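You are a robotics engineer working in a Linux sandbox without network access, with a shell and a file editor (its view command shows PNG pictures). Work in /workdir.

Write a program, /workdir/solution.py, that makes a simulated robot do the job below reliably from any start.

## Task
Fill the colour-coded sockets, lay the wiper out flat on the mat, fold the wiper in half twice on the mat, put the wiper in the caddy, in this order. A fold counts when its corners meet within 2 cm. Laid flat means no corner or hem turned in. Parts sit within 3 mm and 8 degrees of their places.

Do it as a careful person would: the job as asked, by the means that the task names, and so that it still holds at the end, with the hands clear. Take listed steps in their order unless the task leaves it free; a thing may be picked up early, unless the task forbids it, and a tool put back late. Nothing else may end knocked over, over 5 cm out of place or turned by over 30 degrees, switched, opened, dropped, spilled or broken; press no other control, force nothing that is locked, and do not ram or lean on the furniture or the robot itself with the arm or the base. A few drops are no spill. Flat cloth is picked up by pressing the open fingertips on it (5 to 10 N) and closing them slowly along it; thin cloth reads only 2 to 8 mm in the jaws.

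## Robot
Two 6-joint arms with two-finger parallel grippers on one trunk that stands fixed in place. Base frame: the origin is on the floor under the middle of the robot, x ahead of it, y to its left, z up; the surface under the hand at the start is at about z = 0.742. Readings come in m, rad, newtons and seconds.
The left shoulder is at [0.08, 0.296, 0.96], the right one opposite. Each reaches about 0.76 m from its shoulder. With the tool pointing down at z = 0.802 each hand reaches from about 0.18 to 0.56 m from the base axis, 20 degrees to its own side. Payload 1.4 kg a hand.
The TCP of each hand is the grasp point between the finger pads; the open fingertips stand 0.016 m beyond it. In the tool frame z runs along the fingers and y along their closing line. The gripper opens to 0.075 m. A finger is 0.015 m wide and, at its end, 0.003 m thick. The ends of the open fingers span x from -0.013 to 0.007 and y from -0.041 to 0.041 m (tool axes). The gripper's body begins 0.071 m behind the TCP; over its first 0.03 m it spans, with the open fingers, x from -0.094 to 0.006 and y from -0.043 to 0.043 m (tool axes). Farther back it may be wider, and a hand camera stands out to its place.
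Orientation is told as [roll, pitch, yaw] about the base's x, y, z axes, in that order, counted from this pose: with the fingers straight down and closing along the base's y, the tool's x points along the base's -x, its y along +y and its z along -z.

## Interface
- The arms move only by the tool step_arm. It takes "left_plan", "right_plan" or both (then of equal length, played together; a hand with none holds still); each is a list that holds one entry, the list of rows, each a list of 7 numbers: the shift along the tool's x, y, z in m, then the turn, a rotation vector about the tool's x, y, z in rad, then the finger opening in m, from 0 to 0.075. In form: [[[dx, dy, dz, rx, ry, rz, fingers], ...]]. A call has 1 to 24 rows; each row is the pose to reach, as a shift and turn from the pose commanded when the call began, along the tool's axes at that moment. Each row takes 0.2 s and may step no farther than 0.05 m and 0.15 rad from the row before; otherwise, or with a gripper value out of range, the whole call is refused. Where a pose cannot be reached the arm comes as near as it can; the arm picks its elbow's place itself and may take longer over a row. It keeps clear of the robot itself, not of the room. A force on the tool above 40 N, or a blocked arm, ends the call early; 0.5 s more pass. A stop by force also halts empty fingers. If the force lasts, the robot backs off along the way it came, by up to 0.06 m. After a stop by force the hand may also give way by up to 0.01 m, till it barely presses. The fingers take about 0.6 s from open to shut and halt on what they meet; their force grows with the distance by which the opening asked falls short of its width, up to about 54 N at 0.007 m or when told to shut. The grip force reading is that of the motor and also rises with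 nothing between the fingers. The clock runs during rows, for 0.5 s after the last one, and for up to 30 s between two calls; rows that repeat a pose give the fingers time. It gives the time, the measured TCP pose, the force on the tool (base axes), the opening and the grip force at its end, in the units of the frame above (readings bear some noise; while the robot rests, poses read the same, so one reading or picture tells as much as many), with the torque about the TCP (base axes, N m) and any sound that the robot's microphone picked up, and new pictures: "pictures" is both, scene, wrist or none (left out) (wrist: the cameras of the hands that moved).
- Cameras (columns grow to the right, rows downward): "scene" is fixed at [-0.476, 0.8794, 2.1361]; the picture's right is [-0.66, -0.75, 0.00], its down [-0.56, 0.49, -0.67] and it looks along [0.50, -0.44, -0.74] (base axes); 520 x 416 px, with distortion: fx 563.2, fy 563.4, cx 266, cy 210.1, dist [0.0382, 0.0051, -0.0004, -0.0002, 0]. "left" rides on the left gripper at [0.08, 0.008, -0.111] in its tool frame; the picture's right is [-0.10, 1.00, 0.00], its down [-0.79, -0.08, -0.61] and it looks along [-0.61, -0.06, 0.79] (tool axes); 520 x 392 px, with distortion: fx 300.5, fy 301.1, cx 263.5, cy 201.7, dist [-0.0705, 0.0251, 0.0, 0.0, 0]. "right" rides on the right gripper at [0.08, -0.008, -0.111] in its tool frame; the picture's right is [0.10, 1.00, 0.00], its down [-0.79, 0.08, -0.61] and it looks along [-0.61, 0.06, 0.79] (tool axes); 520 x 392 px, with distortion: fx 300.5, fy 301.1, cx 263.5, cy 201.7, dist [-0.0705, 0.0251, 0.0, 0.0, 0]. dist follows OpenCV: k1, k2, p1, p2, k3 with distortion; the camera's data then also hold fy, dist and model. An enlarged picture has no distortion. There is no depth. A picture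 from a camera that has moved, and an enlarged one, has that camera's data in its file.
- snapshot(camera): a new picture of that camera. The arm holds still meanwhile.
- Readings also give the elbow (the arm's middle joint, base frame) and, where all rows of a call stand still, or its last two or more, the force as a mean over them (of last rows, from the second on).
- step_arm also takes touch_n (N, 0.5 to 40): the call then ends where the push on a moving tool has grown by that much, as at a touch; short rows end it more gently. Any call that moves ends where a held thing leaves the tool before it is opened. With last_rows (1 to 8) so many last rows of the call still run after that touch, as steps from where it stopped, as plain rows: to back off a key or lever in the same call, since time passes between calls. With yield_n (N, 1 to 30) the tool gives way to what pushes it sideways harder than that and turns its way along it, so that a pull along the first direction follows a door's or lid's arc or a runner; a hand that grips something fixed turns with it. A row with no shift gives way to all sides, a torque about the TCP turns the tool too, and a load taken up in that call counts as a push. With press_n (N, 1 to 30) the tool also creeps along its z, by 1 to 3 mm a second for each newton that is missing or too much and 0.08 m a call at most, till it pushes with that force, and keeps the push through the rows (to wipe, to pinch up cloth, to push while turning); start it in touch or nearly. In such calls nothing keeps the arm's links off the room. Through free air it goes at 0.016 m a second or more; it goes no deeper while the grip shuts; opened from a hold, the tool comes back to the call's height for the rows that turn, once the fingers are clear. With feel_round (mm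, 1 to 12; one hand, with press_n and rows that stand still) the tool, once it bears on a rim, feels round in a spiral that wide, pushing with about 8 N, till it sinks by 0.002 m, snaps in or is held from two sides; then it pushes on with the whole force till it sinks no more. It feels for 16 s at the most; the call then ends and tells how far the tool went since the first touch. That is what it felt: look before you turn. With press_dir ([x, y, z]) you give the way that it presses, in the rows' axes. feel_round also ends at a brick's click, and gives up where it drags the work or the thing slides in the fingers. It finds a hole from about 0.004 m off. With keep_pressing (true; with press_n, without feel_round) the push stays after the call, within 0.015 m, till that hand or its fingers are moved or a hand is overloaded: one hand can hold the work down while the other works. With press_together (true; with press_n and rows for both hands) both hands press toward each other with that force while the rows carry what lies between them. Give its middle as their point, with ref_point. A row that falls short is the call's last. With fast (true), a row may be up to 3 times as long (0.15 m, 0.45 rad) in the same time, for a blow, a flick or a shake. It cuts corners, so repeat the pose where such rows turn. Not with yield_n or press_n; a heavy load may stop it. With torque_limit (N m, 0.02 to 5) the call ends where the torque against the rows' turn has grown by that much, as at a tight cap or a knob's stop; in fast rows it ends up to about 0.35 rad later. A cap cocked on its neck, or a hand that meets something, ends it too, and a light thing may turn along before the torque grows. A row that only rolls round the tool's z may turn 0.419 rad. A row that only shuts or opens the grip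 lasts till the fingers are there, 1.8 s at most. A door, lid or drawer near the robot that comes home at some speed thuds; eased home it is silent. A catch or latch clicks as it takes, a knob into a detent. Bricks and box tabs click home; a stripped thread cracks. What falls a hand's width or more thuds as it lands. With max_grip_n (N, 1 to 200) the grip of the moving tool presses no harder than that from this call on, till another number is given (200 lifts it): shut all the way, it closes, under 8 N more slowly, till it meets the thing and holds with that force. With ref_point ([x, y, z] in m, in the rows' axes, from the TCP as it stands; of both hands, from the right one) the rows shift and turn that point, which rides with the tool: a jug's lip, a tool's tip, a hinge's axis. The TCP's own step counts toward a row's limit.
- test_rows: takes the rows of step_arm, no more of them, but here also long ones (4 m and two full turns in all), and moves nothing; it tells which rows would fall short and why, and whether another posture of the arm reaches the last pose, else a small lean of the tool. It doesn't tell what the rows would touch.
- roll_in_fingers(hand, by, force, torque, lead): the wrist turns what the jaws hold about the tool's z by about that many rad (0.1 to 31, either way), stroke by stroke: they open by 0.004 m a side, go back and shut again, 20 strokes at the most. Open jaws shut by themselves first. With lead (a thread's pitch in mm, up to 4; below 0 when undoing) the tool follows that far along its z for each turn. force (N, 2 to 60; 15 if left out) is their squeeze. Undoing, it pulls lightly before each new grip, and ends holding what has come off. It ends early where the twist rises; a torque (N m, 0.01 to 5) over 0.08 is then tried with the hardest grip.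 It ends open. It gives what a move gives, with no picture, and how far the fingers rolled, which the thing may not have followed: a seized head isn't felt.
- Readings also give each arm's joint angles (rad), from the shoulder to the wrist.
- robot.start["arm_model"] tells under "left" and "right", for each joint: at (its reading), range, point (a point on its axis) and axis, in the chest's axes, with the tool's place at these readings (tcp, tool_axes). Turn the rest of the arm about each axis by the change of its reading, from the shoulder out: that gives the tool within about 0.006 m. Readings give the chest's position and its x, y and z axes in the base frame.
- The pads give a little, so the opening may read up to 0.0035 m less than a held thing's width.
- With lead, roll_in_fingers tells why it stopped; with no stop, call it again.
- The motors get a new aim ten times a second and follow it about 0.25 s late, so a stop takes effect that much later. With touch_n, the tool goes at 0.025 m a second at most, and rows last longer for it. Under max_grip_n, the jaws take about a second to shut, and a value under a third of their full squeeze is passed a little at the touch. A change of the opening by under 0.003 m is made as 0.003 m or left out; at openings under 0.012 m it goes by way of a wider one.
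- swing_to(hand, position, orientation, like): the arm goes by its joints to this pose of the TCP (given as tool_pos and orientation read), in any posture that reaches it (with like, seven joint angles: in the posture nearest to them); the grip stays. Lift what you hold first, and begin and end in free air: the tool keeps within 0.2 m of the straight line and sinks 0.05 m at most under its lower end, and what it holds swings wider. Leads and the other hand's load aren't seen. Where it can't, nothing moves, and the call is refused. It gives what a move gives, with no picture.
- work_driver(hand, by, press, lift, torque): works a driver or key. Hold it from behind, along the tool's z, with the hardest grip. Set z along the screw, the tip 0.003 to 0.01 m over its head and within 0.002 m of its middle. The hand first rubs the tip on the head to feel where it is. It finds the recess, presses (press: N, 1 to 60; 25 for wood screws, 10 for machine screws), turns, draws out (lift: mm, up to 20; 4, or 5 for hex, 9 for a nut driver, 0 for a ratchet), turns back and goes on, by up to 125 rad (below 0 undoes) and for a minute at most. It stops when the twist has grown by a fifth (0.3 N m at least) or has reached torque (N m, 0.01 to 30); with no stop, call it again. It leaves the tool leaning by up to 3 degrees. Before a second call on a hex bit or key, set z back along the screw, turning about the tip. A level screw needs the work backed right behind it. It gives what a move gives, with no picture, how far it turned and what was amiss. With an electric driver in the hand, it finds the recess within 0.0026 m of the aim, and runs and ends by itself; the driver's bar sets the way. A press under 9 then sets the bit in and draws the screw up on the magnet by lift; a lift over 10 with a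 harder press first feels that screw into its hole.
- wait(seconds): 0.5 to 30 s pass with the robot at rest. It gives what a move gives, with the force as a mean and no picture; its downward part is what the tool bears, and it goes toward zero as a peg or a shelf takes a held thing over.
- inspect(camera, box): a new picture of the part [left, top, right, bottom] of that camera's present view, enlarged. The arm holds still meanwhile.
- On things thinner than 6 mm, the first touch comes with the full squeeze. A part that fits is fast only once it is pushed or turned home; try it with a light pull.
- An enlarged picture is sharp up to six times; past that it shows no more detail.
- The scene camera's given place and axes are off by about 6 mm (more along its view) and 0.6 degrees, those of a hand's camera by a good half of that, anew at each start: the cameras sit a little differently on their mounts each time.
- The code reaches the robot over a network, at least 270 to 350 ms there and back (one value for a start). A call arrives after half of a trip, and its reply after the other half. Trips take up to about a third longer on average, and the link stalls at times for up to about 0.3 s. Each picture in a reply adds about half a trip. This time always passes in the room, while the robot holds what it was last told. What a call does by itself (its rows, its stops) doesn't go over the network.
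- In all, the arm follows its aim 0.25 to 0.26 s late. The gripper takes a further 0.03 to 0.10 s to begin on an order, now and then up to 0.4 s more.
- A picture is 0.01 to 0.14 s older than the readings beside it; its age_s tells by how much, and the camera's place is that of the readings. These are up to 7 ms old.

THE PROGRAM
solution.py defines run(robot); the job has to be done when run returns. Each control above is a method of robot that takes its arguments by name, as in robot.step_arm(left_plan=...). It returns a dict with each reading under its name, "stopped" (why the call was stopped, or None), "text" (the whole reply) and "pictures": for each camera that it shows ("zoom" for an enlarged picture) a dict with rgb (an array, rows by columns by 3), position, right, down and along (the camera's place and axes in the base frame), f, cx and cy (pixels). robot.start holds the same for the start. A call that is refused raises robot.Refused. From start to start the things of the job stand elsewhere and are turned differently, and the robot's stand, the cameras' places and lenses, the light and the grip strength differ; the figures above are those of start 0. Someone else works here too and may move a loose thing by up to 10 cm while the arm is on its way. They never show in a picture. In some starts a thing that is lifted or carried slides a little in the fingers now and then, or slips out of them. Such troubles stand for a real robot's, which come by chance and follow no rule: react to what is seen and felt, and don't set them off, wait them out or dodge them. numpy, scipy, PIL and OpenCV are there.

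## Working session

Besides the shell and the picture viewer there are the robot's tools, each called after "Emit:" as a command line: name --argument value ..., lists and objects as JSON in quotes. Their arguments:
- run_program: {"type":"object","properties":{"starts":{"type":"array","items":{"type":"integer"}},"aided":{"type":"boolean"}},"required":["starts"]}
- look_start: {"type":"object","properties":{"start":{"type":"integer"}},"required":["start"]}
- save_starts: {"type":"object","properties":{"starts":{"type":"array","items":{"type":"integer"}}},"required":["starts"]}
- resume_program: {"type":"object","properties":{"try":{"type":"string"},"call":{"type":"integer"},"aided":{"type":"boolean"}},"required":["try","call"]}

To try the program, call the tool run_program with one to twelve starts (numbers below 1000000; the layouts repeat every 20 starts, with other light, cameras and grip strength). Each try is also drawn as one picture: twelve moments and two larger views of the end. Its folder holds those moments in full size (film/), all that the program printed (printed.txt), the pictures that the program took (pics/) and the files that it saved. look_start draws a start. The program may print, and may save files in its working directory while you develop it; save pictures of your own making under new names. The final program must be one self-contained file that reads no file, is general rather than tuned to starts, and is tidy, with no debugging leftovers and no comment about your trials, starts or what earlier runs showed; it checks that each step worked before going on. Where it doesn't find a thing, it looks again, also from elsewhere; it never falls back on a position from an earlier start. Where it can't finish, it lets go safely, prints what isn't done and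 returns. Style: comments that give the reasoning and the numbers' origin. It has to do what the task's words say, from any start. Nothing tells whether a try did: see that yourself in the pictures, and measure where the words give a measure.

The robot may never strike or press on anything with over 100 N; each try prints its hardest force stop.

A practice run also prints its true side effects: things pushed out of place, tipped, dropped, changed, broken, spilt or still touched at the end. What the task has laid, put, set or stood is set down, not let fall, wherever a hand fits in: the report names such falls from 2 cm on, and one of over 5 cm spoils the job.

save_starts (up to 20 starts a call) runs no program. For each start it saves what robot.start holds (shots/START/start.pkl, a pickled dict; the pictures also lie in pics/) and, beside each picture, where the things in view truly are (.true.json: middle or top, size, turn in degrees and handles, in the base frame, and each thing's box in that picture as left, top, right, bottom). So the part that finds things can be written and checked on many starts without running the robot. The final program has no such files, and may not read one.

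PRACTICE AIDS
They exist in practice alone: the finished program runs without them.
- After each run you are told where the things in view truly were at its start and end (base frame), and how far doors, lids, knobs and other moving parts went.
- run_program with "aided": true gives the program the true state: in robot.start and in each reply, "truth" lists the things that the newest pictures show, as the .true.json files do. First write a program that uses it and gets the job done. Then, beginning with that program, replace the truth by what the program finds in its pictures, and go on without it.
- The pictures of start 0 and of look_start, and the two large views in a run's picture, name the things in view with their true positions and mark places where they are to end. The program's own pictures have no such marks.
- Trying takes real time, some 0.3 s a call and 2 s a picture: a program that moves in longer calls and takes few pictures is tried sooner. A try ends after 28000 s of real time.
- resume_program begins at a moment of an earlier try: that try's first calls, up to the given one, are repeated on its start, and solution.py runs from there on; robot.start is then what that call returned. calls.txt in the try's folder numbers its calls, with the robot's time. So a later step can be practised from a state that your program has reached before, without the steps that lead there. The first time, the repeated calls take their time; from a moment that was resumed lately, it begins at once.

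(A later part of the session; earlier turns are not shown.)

```bash
cd /workdir; wc -l src/*.py; cat src/65_folding.py
```

```text
  158 src/10_geometry.py
   79 src/15_vision.py
  348 src/20_arm.py
  197 src/30_mat.py
  253 src/50_parts.py
  354 src/55_kitting.py
  110 src/60_wiper.py
  405 src/65_folding.py
 1904 total


# ---------------------------------------------------------------------------------------------
# Steps 2 to 4: the wiper is laid out, folded twice and put away
# ---------------------------------------------------------------------------------------------

TRAY_ALONG = 0.17       # the packet's place in the tray: here the hand's camera stays clear of the parts
P = dict(hem=0.003, g=0.04, edge=-0.005, F=8, used=0.036, brush=0.035, h=0.01, extra=0.0, pin=0.017, troll=-0.08, tF=6)


def touching(xy, R):
    """Where the fingertips rest on cloth; a leaning tip meets it with its edge, 7 mm off its line."""
    return at(xy, MAT_Z + 0.001 + 0.007 * abs(R[2, 0]))


def facing_in(ahead, side, lean=0.0):
    """Axes of a hand that faces the other one and closes along `ahead`; leaning that way, it reaches farther.

    Tilted by 0.45, the two grippers' bodies stay 3 cm apart when their tips are 13 cm apart.
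    """
    return turn(-lean * at(across(ahead), 0)) @ tool(angle_of(-side * across(ahead)), 0.45)


def polyline(corners, steps):
    """Rows along straight pieces between corners, no entry changing by more than its step."""
    corners = np.array(corners, float)
    return [row for a, b in zip(corners, corners[1:])
            for row in np.linspace(a, b, int(np.max(np.abs(b - a) / steps)) + 2)[1:]]


class Folding:
    def __init__(self, rig, kitting):
        self.rig, self.kitting = rig, kitting
        self.near_edge, self.right_edge = rig.mat - MAT_HALF
        self.place = rig.mat + [-0.03, -0.33]       # where the wiper is expected
        self.ahead = np.array([1.0, 0.0])           # about the direction of its long side as it lay flat
        self.z = HEM_Z                              # the height of its outline
        self.smoothed = self.caddy_seen = False
        self.scoops = 0

    # -- Looking

    def view(self, arm, target, height=0.96):
        """A picture with the target in the part of it that the fingers leave free."""
        yaw = arm.outward(target)
        for tilt in np.arange(-0.1, 0.7, 0.1):
            R = tool(yaw, tilt)
            p = at(target + target - arm.camera_at(at(target, height), R).on_plane([260, 120], MAT_Z), height)
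            while p[0] < 0.25:      # keeps the camera off the robot's own deck
                p[0] += 0.01
            if arm.ease(p, R) > 0.03:
                self.rig.fly({arm: (p, R, OPEN)}, hold=1)
                return [self.rig.look(arm)]
        return []

    def survey(self):
        """Finds the wiper, and looks from more places until its whole hem has been seen."""
        arm, z = self.rig.left if self.place[1] > self.rig.mat[1] + 0.15 else self.rig.right, self.z
        self.clear_for(arm)
        cameras = self.view(arm, self.place)
        search = [self.place + shift for shift in ([0, -0.2], [0.15, 0], [0, 0.2], [-0.15, 0])] + [self.rig.mat]
        for _ in range(8):
            outline = Outline(cameras, self.place, z) if cameras else None
            if outline and outline.found:
                self.place = outline.centre
                if len(outline.unseen) < 4:
                    break
                # The next view is aimed where most of the hem is still hidden.
                target = outline.unseen[(dist(outline.unseen[:, None], outline.unseen) < 0.1).sum(1).argmax()]
            elif search:
                target = search.pop(0)
            cameras += self.view(arm, target)
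        if not (outline and outline.found):
            raise Unfinished("the wiper is nowhere to be seen")
        self.ahead = outline.facing(self.ahead).ahead
        return outline

    def clear_for(self, arm):
        other = self.rig.right if arm is self.rig.left else self.rig.left
        if other.pose[0][1] * other.side < 0.4:
            park(self.rig, other)

    # -- Touching

    def hover(self, spots, opening, outline):
        """Goes above {arm: (place, axes)}, and checks from there that the wiper is still as the outline has it."""
        self.rig.fly({arm: (at(xy, MAT_Z + 0.06), R, opening) for arm, (xy, R) in spots.items()})
        cameras = [self.rig.look(arm) for arm in spots]
        if not all(outline.agrees(camera) for camera in cameras):
            raise Unfinished("the wiper is no longer where it was")
        return cameras

    def press(self, spots, opening, force):
        """Sets open fingertips down at {arm: (place, axes)}; returns the places commanded."""
        self.rig.fly({arm: (touching(xy, R) + 0.012 * UP, R, opening) for arm, (xy, R) in spots.items()}, pace=0.015)
        aims = {arm: touching(xy + 0.7 * (xy - arm.pose[0][:2]), R) for arm, (xy, R) in spots.items()}
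        self.go({arm: [(aims[arm], R, opening, force * share) for share in (0, 0.3, 0.6, 1, 1)]
                 for arm, (_, R) in spots.items()})
        return aims

    def go(self, paths):
        stopped = self.rig.follow(paths)
        if stopped:
            raise Unfinished(f"a move with the wiper was cut short: {stopped}")

    def pinch(self, spots, opening, force, shift=(0, 0), least=0.0012):
        """Presses on the wiper and closes slowly along it, while the hands move by `shift`.

        If less than `least` is then between the fingers, they smooth the cloth out again.
        """
        aims = self.press(spots, opening, force)

        def paths(rows):
            return {arm: [(aims[arm] + at(shift, 0) * (1 - gap / opening), R, gap, force * share) for gap, share in rows]
                    for arm, (_, R) in spots.items()}

        for _ in range(4):
            # A pleat that buckles between the fingers can be taken for a lost hold, which ends the call.
            gap = min(arm.width for arm in spots)
            if not self.rig.follow(paths([(gap, 1)] + polyline([(gap, 1), (0, 1)], 0.0045) + [(0, 1)] * 3)):
                break
        self.widths = [round(arm.width * 1e3, 1) for arm in spots]
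        if min(arm.width for arm in spots) < least:
            self.rig.follow(paths(polyline([(0, 1), (opening, 1), (opening, 0)], [0.0045, 0.5])))
            raise Unfinished("the fingers caught too little of the wiper")
        self.go(paths([(0, 0.5), (0, 0)]))

    def check_hold(self, arms):
        for arm in arms:
            if arm.width < 0.001:       # empty fingers read 0, a single pleat 1.7 mm or more
                raise Unfinished(f"the {arm.name} hand has no hold on the wiper")

    def rise(self, *arms):
        self.rig.fly({arm: (at(arm.pose[0], max(arm.pose[0][2], 0.8)), arm.pose[1], None) for arm in arms}, pace=0.015)

    def slide(self, outline, offset, stations):
        """Slides the wiper through (x, y, turn) stations of its centre, under the right hand's open fingertips.

        They hold it better than the mat does, so it follows them like a stiff card.
        """
        arm, rows = self.rig.right, np.array(polyline([(*outline.centre, 0)] + stations, [0.015, 0.015, 0.08]))
        spots = rows[:, :2] + (turn(rows[:, 2:] * UP) @ at(offset, 0))[:, :2]
        yaws = rows[:, 2] + np.mean([arm.outward(xy) for xy in spots] - rows[:, 2])
        tilt = max(arm.least_tilt([at(xy, MAT_Z), at(xy, MAT_Z + 0.06)], yaw) for xy, yaw in zip(spots[::-6], yaws[::-6]))
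        start = {arm: (outline.centre + offset, tool(yaws[0] - rows[0, 2], tilt))}
        self.hover(start, OPEN, outline)
        self.press(start, OPEN, 3)
        R = tool(yaws[-1], tilt)
        self.go({arm: [(touching(xy, R), tool(yaw, tilt), OPEN, 3) for xy, yaw in zip(spots, yaws)]})
        # Friction leaves the soft arm about 8 mm behind.
        end = touching(2 * spots[-1] - arm.pose[0][:2], R)
        self.go({arm: [(end, R, OPEN, 3)] * 2 + [(touching(spots[-1], R), R, OPEN, 0)]})
        self.rise(arm)
        self.place, self.ahead = rows[-1, :2], heading(angle_of(outline.ahead) + rows[-1, 2])

    # -- Step 2: flat on the mat

    def lay_out(self, outline):
        """One move toward the flat wiper's place on the mat; says whether it is there already.

        A hem that meets the mat's 2 mm step head on is turned under.  So one corner is lifted over
        the step, and the hem then climbs it slantwise, starting from that corner.
        """
        mat = self.rig.mat
        # At x = 0.48 both hands reach it well and have room to lay the first fold toward the robot.
        goal = np.array([np.clip(0.48, mat[0] - 0.04, mat[0] + 0.04), mat[1] - 0.03])
        angle, hem = angle_of(outline.ahead), outline.corners[[0, 3]]
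        if dist(outline.centre, goal) < 0.02 and abs(angle) < 0.08:
            return True
        lead = hem[:, 1].argmax()
        onto = hem[:, 1] - self.right_edge
        slant = max(abs(angle), 0.3) * (1 if lead else -1) - angle
        offsets = (at(outline.corners - outline.centre, 0) @ turn(slant * UP).T)[:, :2]
        x = max(goal[0] - 0.03, self.near_edge + 0.02 - offsets[:, 0].min())

        def station(corner, depth):
            return x, self.right_edge + depth - offsets[3 * corner, 1], slant

        stations = [(*goal, -angle)]
        if onto.max() < 0.01:
            if onto.max() < -0.04 or abs(slant) > 0.1:
                self.slide(outline, np.zeros(2), [station(lead, -0.02)])
            else:
                self.lift_corner(outline, hem[lead], 0.045 - onto.max())
            return False
        if onto.min() < 0.01:
            stations[:0] = station(lead, max(onto.max(), 0.03)), station(1 - lead, 0.03)
        self.slide(outline, 0.04 * outline.left, stations)
        return False

    def lift_corner(self, outline, corner, by):
        """Pinches a corner up and draws it to the left, and the rest of the wiper after it."""
        arm = self.rig.right
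        inward = outline.ahead * np.sign((outline.centre - corner) @ outline.ahead)
        xy, yaw = corner + 0.016 * inward - 0.028 * outline.left, angle_of(outline.ahead)
        end = xy + [0, by + 0.015]
        R = tool(yaw, arm.least_tilt([at(xy, MAT_Z), at(end, MAT_Z + 0.06)], yaw))
        self.hover({arm: (xy, R)}, 0.04, outline)
        self.pinch({arm: (xy, R)}, 0.04, 7)
        rows = polyline([at(xy, MAT_Z), at(xy, MAT_Z + 0.02), at(end, MAT_Z + 0.02), at(end, MAT_Z + 0.008)], 0.01)
        self.go({arm: [(p, R, 0) for p in rows]})
        self.rig.grip({arm: 0.04}, rows=4)
        self.rise(arm)
        self.place = outline.centre + [0, by]

    # -- Step 3: the folds

    def lean_for(self, spots, ahead, height):
        return max(arm.least_lean([at(xy, MAT_Z + height)], lambda lean: facing_in(ahead, arm.side, lean))
                   for arm, xy in spots.items())

    def fold_first(self, outline):
        """Lifts the wiper by the middles of its long hems, so that the halves hang together, and lays it down."""
        rig, ahead = self.rig, outline.ahead
        spots = {rig.left: outline.corners[[0, 3]].mean(0) - 0.025 * outline.left,
                 rig.right: outline.corners[[1, 2]].mean(0) + 0.025 * outline.left}
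        top = max(self.near_edge + 0.22 - outline.centre[0], 0.01)
        lean = self.lean_for({arm: xy + top * ahead for arm, xy in spots.items()}, ahead, 0.18)
        holds = {arm: (xy, facing_in(ahead, arm.side)) for arm, xy in spots.items()}
        self.hover(holds, 0.04, outline)
        self.pinch(holds, 0.04, 7)
        # The halves hang 14 to 17 cm long.  Their hems are first brushed along the mat until they trail, and
        # then kept taut on the way down; set down slack, the lower hem would be rolled under.
        way = [(0, 0.18), (0, 0.17), (0.07, 0.137), (0.12, 0.1), (0.165, 0.052), (0.19, 0.015), (0.21, 0.006)]
        rows = polyline([(0, 0.005, 0)] + [(top - back, height, lean * (1 - back / 0.21)) for back, height in way],
                        [0.011, 0.011, 0.1])
        self.go({arm: [(at(xy + shift * ahead, MAT_Z + height), facing_in(ahead, arm.side, lean), 0)
                       for shift, height, lean in rows] for arm, xy in spots.items()})
        self.check_hold(spots)
        rig.grip({arm: 0.04 for arm in spots}, rows=4)
        self.rise(*spots)
        self.place = outline.centre + (top - 0.135) * ahead

    def turn_strip(self, outline):
        """Slides the strip to where the second fold is made: pointing ahead, its open side to the left."""
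        # Nearer than 0.26 the hands would meet the robot's deck; farther left, the parts in their sockets.
        goal = np.array([max(0.26, self.near_edge + 0.015) + WIPER[1] / 2, self.rig.mat[1]])
        angle = np.pi / 2 - angle_of(outline.ahead)
        if dist(outline.centre, goal) < 0.014 and abs(angle) < 0.1:
            return True
        # While it turns, its corners are to stay on the mat.
        pivot = np.maximum(goal, self.rig.mat - MAT_HALF + 0.175)
        stations = [(*pivot, 0), (*pivot, angle)] if abs(angle) > 0.3 else []
        self.slide(outline, np.zeros(2), stations + [(*goal, angle)])
        return False

    def fold_second(self, outline):
        """Carries the strip's near end over onto its far end."""
        rig, ahead, left = self.rig, -outline.left, outline.ahead
        near, far = outline.corners[[3, 0]].mean(0), outline.corners[[2, 1]]
        half = outline.size[0] / 2 - 0.021

        def hands(middle, left):
            return {arm: middle + arm.side * half * left for arm in rig.arms}

        def rows(middle, left, height, lean, opening):
            return {arm: (at(xy, MAT_Z + height), facing_in(-across(left), arm.side, lean), opening)
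                    for arm, xy in hands(middle, left).items()}

        def swing(shares, end, end_left, lean):
            path = [rows(start + k * (end - start), unit(left + k * (end_left - left)),
                         0.006 + 0.008 * k + 0.15 * np.sqrt(k - k * k), lean * k, 0) for k in shares]
            self.go({arm: [row[arm] for row in path] for arm in rig.arms})
            self.check_hold(rig.arms)

        # The inner fingers pin the strip and the outer ones push its hem toward them: so both layers buckle.
        opening = P['g']
        start = near + (P['edge'] + opening) * ahead
        holds = {arm: (xy, facing_in(ahead, arm.side, 0.05)) for arm, xy in hands(start - opening / 2 * ahead, left).items()}
        self.hover(holds, opening, outline)
        self.pinch(holds, opening, P['F'], opening / 2 * ahead, least=0.0033)
        self.mark('pinched')
        shares = (1 - np.cos(np.linspace(0, np.pi, 25)[1:])) / 2
        swing(shares[:11], far.mean(0) - P['used'] * ahead, left, 0)

        # Pinching draws the far end a centimetre or two out of place, so it is measured again from half way.
        far = np.array([corner_seen(rig.look(arm), xy, unit(ahead + arm.side * left)) for arm, xy in zip(rig.arms, far)])
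        self.mark('mid'+str((far*1e3).round().tolist()))
        end_left = unit(far[0] - far[1])
        ahead = -across(end_left)
        end = far.mean(0) - P['used'] * ahead
        lean = self.lean_for(hands(end, end_left), ahead, 0.012)
        swing(shares[11:], end, end_left, lean)
        self.mark('down')

        # The hem stands up between the fingers; it springs flat as they open and pass on above it.
        lean = self.lean_for(hands(end + P['brush'] * ahead, end_left), ahead, 0.04)
        for shift, height in ((0.014, 0.016), (P['brush'], 0.03)):
            rig.fly(rows(end + shift * ahead, end_left, height, lean, 0.045), pace=0.005)
        self.mark('brushed')
        rig.fly(rows(end, end_left, 0.13, lean, None))
        self.place, self.z, self.smoothed = end - 0.015 * ahead, PACKET_Z, False

    def turn_packet(self, outline):
        """Turns the packet so that its last fold faces the tray; says whether it does already."""
        angle = wrap(self.kitting.caddy.yaw - angle_of(outline.ahead))
        if abs(angle) < 0.3:
            return True
        self.slide(outline, np.zeros(2), [(*outline.centre, angle)])
        return False

    def flatten_hem(self, outline):
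        """Takes out the kink that the pinch leaves 15 mm from the upper hem.

        Pressed flat, the hem springs back to 45 degrees.  So it is bent the other way: one fingertip
        holds it down and draws it 12 mm toward the other, which raises a small arch at the kink.
        """
        arm, left, yaw = self.rig.right, outline.left, angle_of(outline.ahead)
        for hem in outline.corners[2] - 0.016 * outline.ahead, outline.corners[1] + 0.016 * outline.ahead:
            tilt = arm.least_tilt([at(hem + 0.05 * left, z) for z in (MAT_Z, MAT_Z + 0.06)], yaw, roll=-0.15)
            camera, = self.hover({arm: (hem, tool(yaw, tilt))}, 0.012, outline)
            pin = edge_seen(camera, hem, -left) + (0.034 + P['hem']) * left
            self.rig.fly({arm: (at(pin - 0.006 * left, MAT_Z + 0.035), tool(yaw, tilt, -0.15), None)})
            aim = self.press({arm: (pin - 0.006 * left, tool(yaw, tilt, -0.15))}, 0.012, 4)[arm] + 0.003 * UP
            # Rows are (opening, roll, force).  The lower finger pins the packet while the other lays the hem out.
            rows = polyline([(0.012, -0.15, 4), (0.034, -0.15, 4), (0.034, 0, 4), (0.034, 0, 4), (0.023, 0, 4),
                             (0.023, 0, 4), (0.034, 0, 4), (0.034, 0, 0)], [0.003, 0.05, 1.5])
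            self.go({arm: [(aim - at((gap - 0.012) / 2 * left, roll * gap / 2), tool(yaw, tilt, roll), gap, force)
                           for gap, roll, force in rows]})
            self.rise(arm)
            self.mark('flattened')

    # -- Step 4: into the caddy

    def line_up(self, outline):
        """Slides the packet beside the tray; says whether it is there already."""
        caddy = self.kitting.caddy
        goal, angle = caddy.place([TRAY_ALONG, -0.29]), wrap(caddy.yaw - angle_of(outline.ahead))
        if np.all(np.abs(caddy.local(outline.centre) - caddy.local(goal)) < [0.015, 0.04]) and abs(angle) < 0.12:
            return True
        self.slide(outline, -0.025 * outline.ahead, [(*goal, angle)])
        return False

    def put_away(self, outline):
        """Takes the packet by its last fold, draws it over the tray's rim, and lays it down inside."""
        rig, arm, caddy = self.rig, self.rig.left, self.kitting.caddy
        pin = P['pin'] + 0.002 * self.scoops
        self.scoops += 1
        left, yaw, opening = outline.left, angle_of(outline.ahead), pin + 0.012
        fold, end = outline.corners[[0, 3]].mean(0), caddy.place([TRAY_ALONG, 0.075 - pin])
        tilt = arm.least_tilt([at(xy, z) for xy in (fold - 0.03 * left, end) for z in (MAT_Z, MAT_Z + 0.06)], yaw)
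        R = tool(yaw, tilt, P['troll'])
        self.clear_for(arm)
        camera, = self.hover({arm: (fold, R)}, opening, outline)
        start = edge_seen(camera, fold, left) - pin * left
        self.pinch({arm: (start + opening / 2 * left, R)}, opening, P['tF'], -(opening / 2 + P['extra']) * left, least=0.002)
        self.mark('scooped')
        rim = caddy.place([TRAY_ALONG, -0.13])
        way = polyline([(*start, MAT_Z + 0.008, yaw), (*(start + 0.02 * outline.left), MAT_Z + 0.02, yaw), (*rim, STRIP_Z + 0.014, caddy.yaw),
                        (*caddy.place([TRAY_ALONG, -0.05]), STRIP_Z + 0.014, caddy.yaw), (*end, TRAY_Z + 0.01, caddy.yaw)], [0.012, 0.012, 0.01, 0.05])
        path = [(row[:3], tool(row[3], tilt), 0) for row in way]
        k = len(path) * 2 // 3
        self.go({arm: path[:k]}); self.mark('rim')
        self.go({arm: path[k:]}); self.mark('in')
        self.check_hold([arm])
        rig.move({arm: (at(end + 0.018 * across(heading(caddy.yaw)), TRAY_Z + 0.01), tool(caddy.yaw, tilt), 0.036)}, pace=0.006, hold=2)
        self.rise(arm)
        self.place = caddy.place([TRAY_ALONG, 0])

    def let_go(self):
        """After a mishap: lowers what is still held, lets go of it and gets the hands clear."""
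        rig = self.rig
        for arm in rig.arms:
            p, R = arm.pose
            if arm.gap < 0.005 and arm.width > 0.001:
                rig.move({arm: (at(p, min(p[2], self.kitting.floor_at(p) + 0.012)), R, 0)}, pace=0.012)
        rig.grip({arm: max(arm.width, 0.04) for arm in rig.arms}, rows=4)
        self.rise(*rig.arms)
        rig.fly({arm: (at(arm.pose[0], max(arm.pose[0][2], 0.87)), arm.pose[1], None) for arm in rig.arms})

    def advance(self):
        """Looks how far the work has got, and makes the next move; says whether it is all done."""
        outline, caddy = self.survey(), self.kitting.caddy
        self.mark('seen', outline)
        folds = outline.folds()
        if folds == 0:
            if self.lay_out(outline):
                self.fold_first(outline)
        elif folds == 1:
            if self.turn_strip(outline):
                self.fold_second(outline)
        elif folds is None:
            raise SystemExit('mess')
        elif caddy.within(TRAY_BOX, outline.corners, 0.003).all():
            return True
        elif not self.smoothed:
            if self.turn_packet(outline):
                self.flatten_hem(outline)
                self.smoothed = True
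        elif self.line_up(outline):
            self.put_away(outline)
        return False

    def run(self):
        for _ in range(30):
            try:
                if self.advance():
                    return
            except Unfinished as mishap:
                print(f"trying again: {mishap}")
                self.let_go()
        raise Unfinished("the wiper is not folded and put away")

    def mark(self, tag, outline=None):
        pass
```

```bash
cd /workdir; cat src/60_wiper.py; cat cdev.py c2.py dev.py
```

```text
# ---------------------------------------------------------------------------------------------
# The wiper, as the cameras show it
# ---------------------------------------------------------------------------------------------

WIPER = np.array([0.338, 0.278])        # its sides, measured in pictures
HEM_Z = MAT_Z + 0.002
PACKET_Z = MAT_Z + 0.005


def red_on_plane(cameras, points):
    """Which of the points the cameras see, and which of those as red."""
    seen = red = 0
    for camera in cameras:
        pixels = camera.pixel(points)
        # Glancing views blur the hem, so they count for less.
        weight = (sample(camera.clear, pixels) > 0.99) * (camera.p[2] - MAT_Z) / dist(points, camera.p) ** 3
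        seen, red = seen + weight, red + weight * sample(colour_masks(camera.rgb)["red"], pixels)
    return seen > 0, red > 0.5 * seen


def corner_seen(camera, near, outward):
    """Where a picture shows a corner of the wiper that was within 4 cm of `near`."""
    grid = plane_grid(near, 0.05, 0.001)
    points = grid[opened(red_on_plane([camera], at(grid, HEM_Z))[1], 1)]
    if len(points) < 30:
        raise Unfinished("the wiper's end has been drawn away")
    return points[np.argsort(points @ outward)[-10:]].mean(0) + 0.002 * outward


def edge_seen(camera, near, outward):
    """Where a picture from straight above shows an edge of the packet that was within 2 cm of `near`."""
    steps = plane_grid([0, 0], [0.025, 0.01], 0.0005)
    seen, red = red_on_plane([camera], at(near + steps @ [outward, across(outward)], PACKET_Z))
    if not 0.1 < red.mean() < 0.9 or seen.mean() < 0.95:
        raise Unfinished("the wiper's edge doesn't show")
    return near + 0.05 * (red.mean() - 0.5) * outward


class Outline:
    """The wiper seen from above, and the four-sided figure that fits it best."""

    def __init__(self, cameras, near, z=HEM_Z):
        grid = plane_grid(near, 0.4, 0.002)
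        seen, red = red_on_plane(cameras, at(grid, z))
        pieces = ndimage.label(opened(red, 1))[0]
        cloth = ndimage.binary_fill_holes(pieces == np.bincount(pieces.ravel(), minlength=2)[1:].argmax() + 1)
        self.z, self.area = z, cloth.sum() * 0.002 ** 2
        self.found = self.area > 0.004      # the red gauge shows a third of that at most
        if not self.found:
            return
        around = grown(cloth, 1) & ~cloth
        self.points, self.unseen = grid[cloth], grid[around & ~seen]
        self.hem = grid[around & seen | cloth & grown(around & seen, 1)]

        box = cv2.boxPoints(cv2.minAreaRect(self.points.astype(np.float32))).astype(float)
        self.corners = box[np.argsort(np.arctan2(*(box - box.mean(0)).T[::-1]))]
        for scale in (0.008, 0.003):
            self.fit_sides(scale)
        self.centre = self.corners.mean(0)

    def depths(self, points):
        """How far points lie inside each side."""
        inward = across(unit(np.roll(self.corners, -1, 0) - self.corners))
        return ((points[..., None, :] - self.corners) * inward).sum(-1)

    def fit_sides(self, scale):
        depths, lines = self.depths(self.hem), []
        for i, (a, b) in enumerate(zip(self.corners, np.roll(self.corners, -1, 0))):
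            mine = depths.argmin(1) == i
            share, depth = (self.hem[mine] - a) @ (b - a) / dist(a, b) ** 2, depths[mine, i]
            ends = least_squares(lambda e: np.r_[e[0] + share * (e[1] - e[0]) - depth, 0.3 * e], [0, 0],
                                 loss="soft_l1", f_scale=scale, x_scale=0.01).x
            lines.append(np.cross(*at([a, b] + ends[:, None] * across(unit(b - a)), 1.0)))
        crossings = np.cross(np.roll(lines, 1, 0), lines)
        self.corners = crossings[:, :2] / crossings[:, 2:]

    def facing(self, ahead):
        """Orders the corners near left, near right, far right, far left, looking about along `ahead`."""
        first = np.argmax(unit(self.corners - np.roll(self.corners, 1, 0)) @ -ahead)
        self.corners = near_left, near_right, far_right, far_left = np.roll(self.corners, -first, 0)
        along, aside = far_left + far_right - near_left - near_right, near_left + far_left - near_right - far_right
        self.size = np.array([dist(along, 0), dist(aside, 0)]) / 2
        self.ahead = unit(unit(along) - across(unit(aside)))
        self.left = across(self.ahead)
        return self

    def flaw(self):
        """How far the hem strays from the figure, and how much of each corner is missing."""
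        return np.abs(self.depths(self.hem).min(1)).max(), dist(self.points[:, None], self.corners).min(0)

    def folds(self):
        """How often the wiper is folded, going by its size; None if it lies askew or crumpled."""
        stray, missing = self.flaw()
        for folds, size in enumerate((WIPER, WIPER * [0.5, 1], WIPER / 2)):
            if np.all(np.abs(self.size - size) < 0.016) and stray < 0.02 and missing.max() < 0.022:
                return folds
        return None

    def agrees(self, camera):
        """Whether a later picture still shows the wiper here, to within 8 mm."""
        grid, z = plane_grid(self.centre, 0.3, 0.004), self.z
        seen, red = red_on_plane([camera], at(grid, z))
        seen &= dist(grid, camera.p[:2]) < 1.2 * (camera.p[2] - z)
        depth = self.depths(grid).min(-1)
        # Folds stand up to 22 mm high, and so hide more of the mat than they lie on.
        raised = self.depths(camera.on_plane(camera.pixel(at(grid, z)), z + 0.022)).min(-1)
        wrong = seen & np.where(red, np.maximum(depth, raised) < -0.008, depth > 0.008) & (depth > -0.04)
        return wrong.sum() < 40
def truth(rig):
    rig.robot.inspect(camera='scene',box=[0,0,520,416]); t=rig.robot.truth['wiper']; W=np.array(t['own_corners']); W[:,:2]+=offset(rig); return W,t
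def now(rig): return max(o.get('time_s',0) for _,_,o in rig.robot.log)
def rep(rig,tag,o=None):
    W,t=truth(rig); s=f"{rig.robot.base+len(rig.robot.log)-1} {tag} t{now(rig):.0f} "+str(np.round((W-[0,0,MAT_Z])*1000).astype(int).tolist()).replace(' ','')+f" top{(t['top_z']-MAT_Z)*1e3:.0f} w{rig.left.width*1e3:.1f},{rig.right.width*1e3:.1f}"
    if o is not None:
        f,m=o.flaw(); s+=f" | size{(o.size*1e3).round().astype(int)} flaw{f*1e3:.0f} {(m*1e3).round().astype(int)} err{(dist(W[:,None,:2],o.corners).min(1)*1e3).round().astype(int)} uns{len(o.unseen)} folds{o.folds()}"
    open('trace.txt','a').write(s+'\n')
    if VERBOSE: print(s)
    return W
SUM=[]
def _mark(self,tag,o=None):
    W=rep(self.rig,tag,o); d=np.sort(dist(W[:,None],W).ravel())*1e3
    if o is not None: k=o.folds(); SUM.append('F' if k==0 else f'S{d[6]:.0f}' if k==1 else f'P{d[-1]:.0f}' if k==2 else '?')
    elif tag in('pinched','scooped'): SUM.append(str(self.widths).replace(' ',''))
    if SNAPS and o is None: snaps(self.rig)
Folding.mark=_mark
def snaps(rig):
    for a in rig.arms: rig.look(a)
VERBOSE=1; SNAPS=0
Outline.z=PACKET_Z
VERBOSE=0
_adv=Folding.advance
def _advance(self):
    checkpoint(self.rig,'wiper'); return _adv(self)
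Folding.advance=_advance
def experiment(tap):
    rig=begin(tap); r,l=rig.right,rig.left; tag=rig.tag
    try:
        if tag=='start': calibrate(rig); checkpoint(rig,'cal'); tag='cal'
        if tag=='cal':
            K=rig.kit=Kitting(rig); K.run(); park(rig,l); rig.fold=Folding(rig,K); rig.v=int(rig.scene.p[0]*1e6)%len(VAR)
        P.update(VAR[rig.v]); SUM.append(str(list(VAR[rig.v].values()))); rig.fold.run(); park(rig,l,r)
    except SystemExit as e: print(e)
    finally: print(*SUM)
VAR=[dict(pin=0.012,extra=0),dict(pin=0.012,extra=0.008),dict(pin=0.015,extra=0.008)]


# ======================= DEV =======================
import pickle, time as _time, traceback, glob, os
np.set_printoptions(linewidth=200, suppress=True, precision=4)
class Tap:
    def __init__(s, robot): s._r=robot; s.start=robot.start; s.Refused=robot.Refused; s.log=[('start',{},robot.start)]; s.truth={}; s._t(robot.start); s.base=0
    def _t(s,o):
        for t in o.get('truth',[]) or []: s.truth[t['name']+('_top' if 'top' in t else '')]=t
    def __getattr__(s,n):
        def f(**k):
            o=getattr(s._r,n)(**k); s.log.append((n,k,o)); s._t(o); return o
        return f
def _key(o): return np.r_[o['time_s']*0.01,o['left_joint angles'],o['right_joint angles']]
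def checkpoint(rig,tag):
    r=rig.robot; o=r.wait(seconds=0.5); rig.robot=None
    n=r.base+len(r.log)-1
    blob=pickle.dumps((rig,r.start,r.truth,n,tag)); rig.robot=r
    f='/workdir/tmp/states/%d_%d'%(_time.time()*1000,os.getpid())
    open(f+'.pkl','wb').write(blob); np.save(f+'.npy',_key(o)); open('trace.txt','a').write(f'CP {tag} {n}\n')
def _rebind():
    import sys,types
    m=sys.modules.get(Rig.__module__)
    if m is None or getattr(m,'Rig',None) is not Rig:
        m=types.ModuleType(Rig.__module__); m.__dict__.update(globals()); sys.modules[Rig.__module__]=m
def begin(tap):
    _rebind()
    if tap.start['time_s']<0.01:
        rig=Rig(tap); rig.tag='start'; return rig
    k=_key(tap.start); fs=sorted(glob.glob('/workdir/tmp/states/*.npy'))[::-1]
    d=[np.abs(np.load(f)-k).max() for f in fs]; f=fs[int(np.argmin(d))]
    now=tap.start; exact=min(d)<0.002
    if not exact:
        sp=tap._r.snapshot(camera='scene')['pictures']['scene']['position']
        for f in fs:
            rig,start,truth,n,tag=pickle.load(open(f[:-4]+'.pkl','rb'))
            if dist(rig.scene.p,sp)<1e-3: break
        else: raise SystemExit('no state')
        print('loose state',tag)
    rig,start,truth,n,tag=pickle.load(open(f[:-4]+'.pkl','rb'))
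    tap.start=start; tap.truth={**truth,**tap.truth}; tap.base=n; rig.robot=tap; rig.tag=tag if exact else 'loose'
    for a in rig.arms:
        a.read(now); a.anchored=exact
        if not exact: a.command=a.read_p,a.read_R; a.gap=a.width
    return rig
def variant():
    n=int(open('/workdir/tmp/variant').read()); open('/workdir/tmp/variant','w').write(str(n+1)); print('variant',n); return n
def offset(rig): return rig.mat-np.array(rig.robot.truth['mat_top']['top'][:2])
def peek(rig,c=None,half=0.3):
    c=at(rig.mat+[-0.05,0],0.75) if c is None else c; p=rig.scene; u,v=p.pixel(c); w=p.f*half/((c-p.p)@p.R[:,2])
    rig.robot.inspect(camera='scene',box=[int(max(u-w,0)),int(max(v-0.8*w,0)),int(min(u+w,520)),int(min(v+0.8*w,416))])
    t=rig.robot.truth.get('wiper')
    if t: return np.array(t['own_corners'])[:,:2]+offset(rig)
def tell(rig,tag,c=None,half=0.3):
    W=peek(rig,c,half); t=rig.robot.truth['wiper']; z=np.array(t['own_corners'])[:,2]-MAT_Z
    print(tag,np.round(np.c_[W,z]*1000).astype(int).tolist(),'top',round((t['top_z']-MAT_Z)*1000),t['lies_open'],'sides',np.round(dist(W,np.roll(W,1,0))*1000).astype(int),'gaps',[round(a.width*1000,1) for a in rig.arms])
    return W
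_CAMS=[]; _look=Rig.look
def _spy(rig,arm,box=None):
    c=_look(rig,arm,box); r=rig.robot
    _CAMS.append(dict(cam=dict(c.__dict__),arm=arm.name,pose=arm.pose,width=arm.width,mount=arm.mount(),mat=rig.mat,truth=dict(r.truth),n=r.base+len(r.log)-1,note=getattr(rig,'note',''),zoom=box is not None)); return c
Rig.look=_spy
def run(robot):
    tap=Tap(robot)
    try: experiment(tap)
    except Exception: traceback.print_exc(limit=-3)
    finally: pickle.dump([(n,k,{a:b for a,b in o.items() if a!='pictures'}) for n,k,o in tap.log],open('log.pkl','wb')); pickle.dump(_CAMS,open('cams.pkl','wb'))
```

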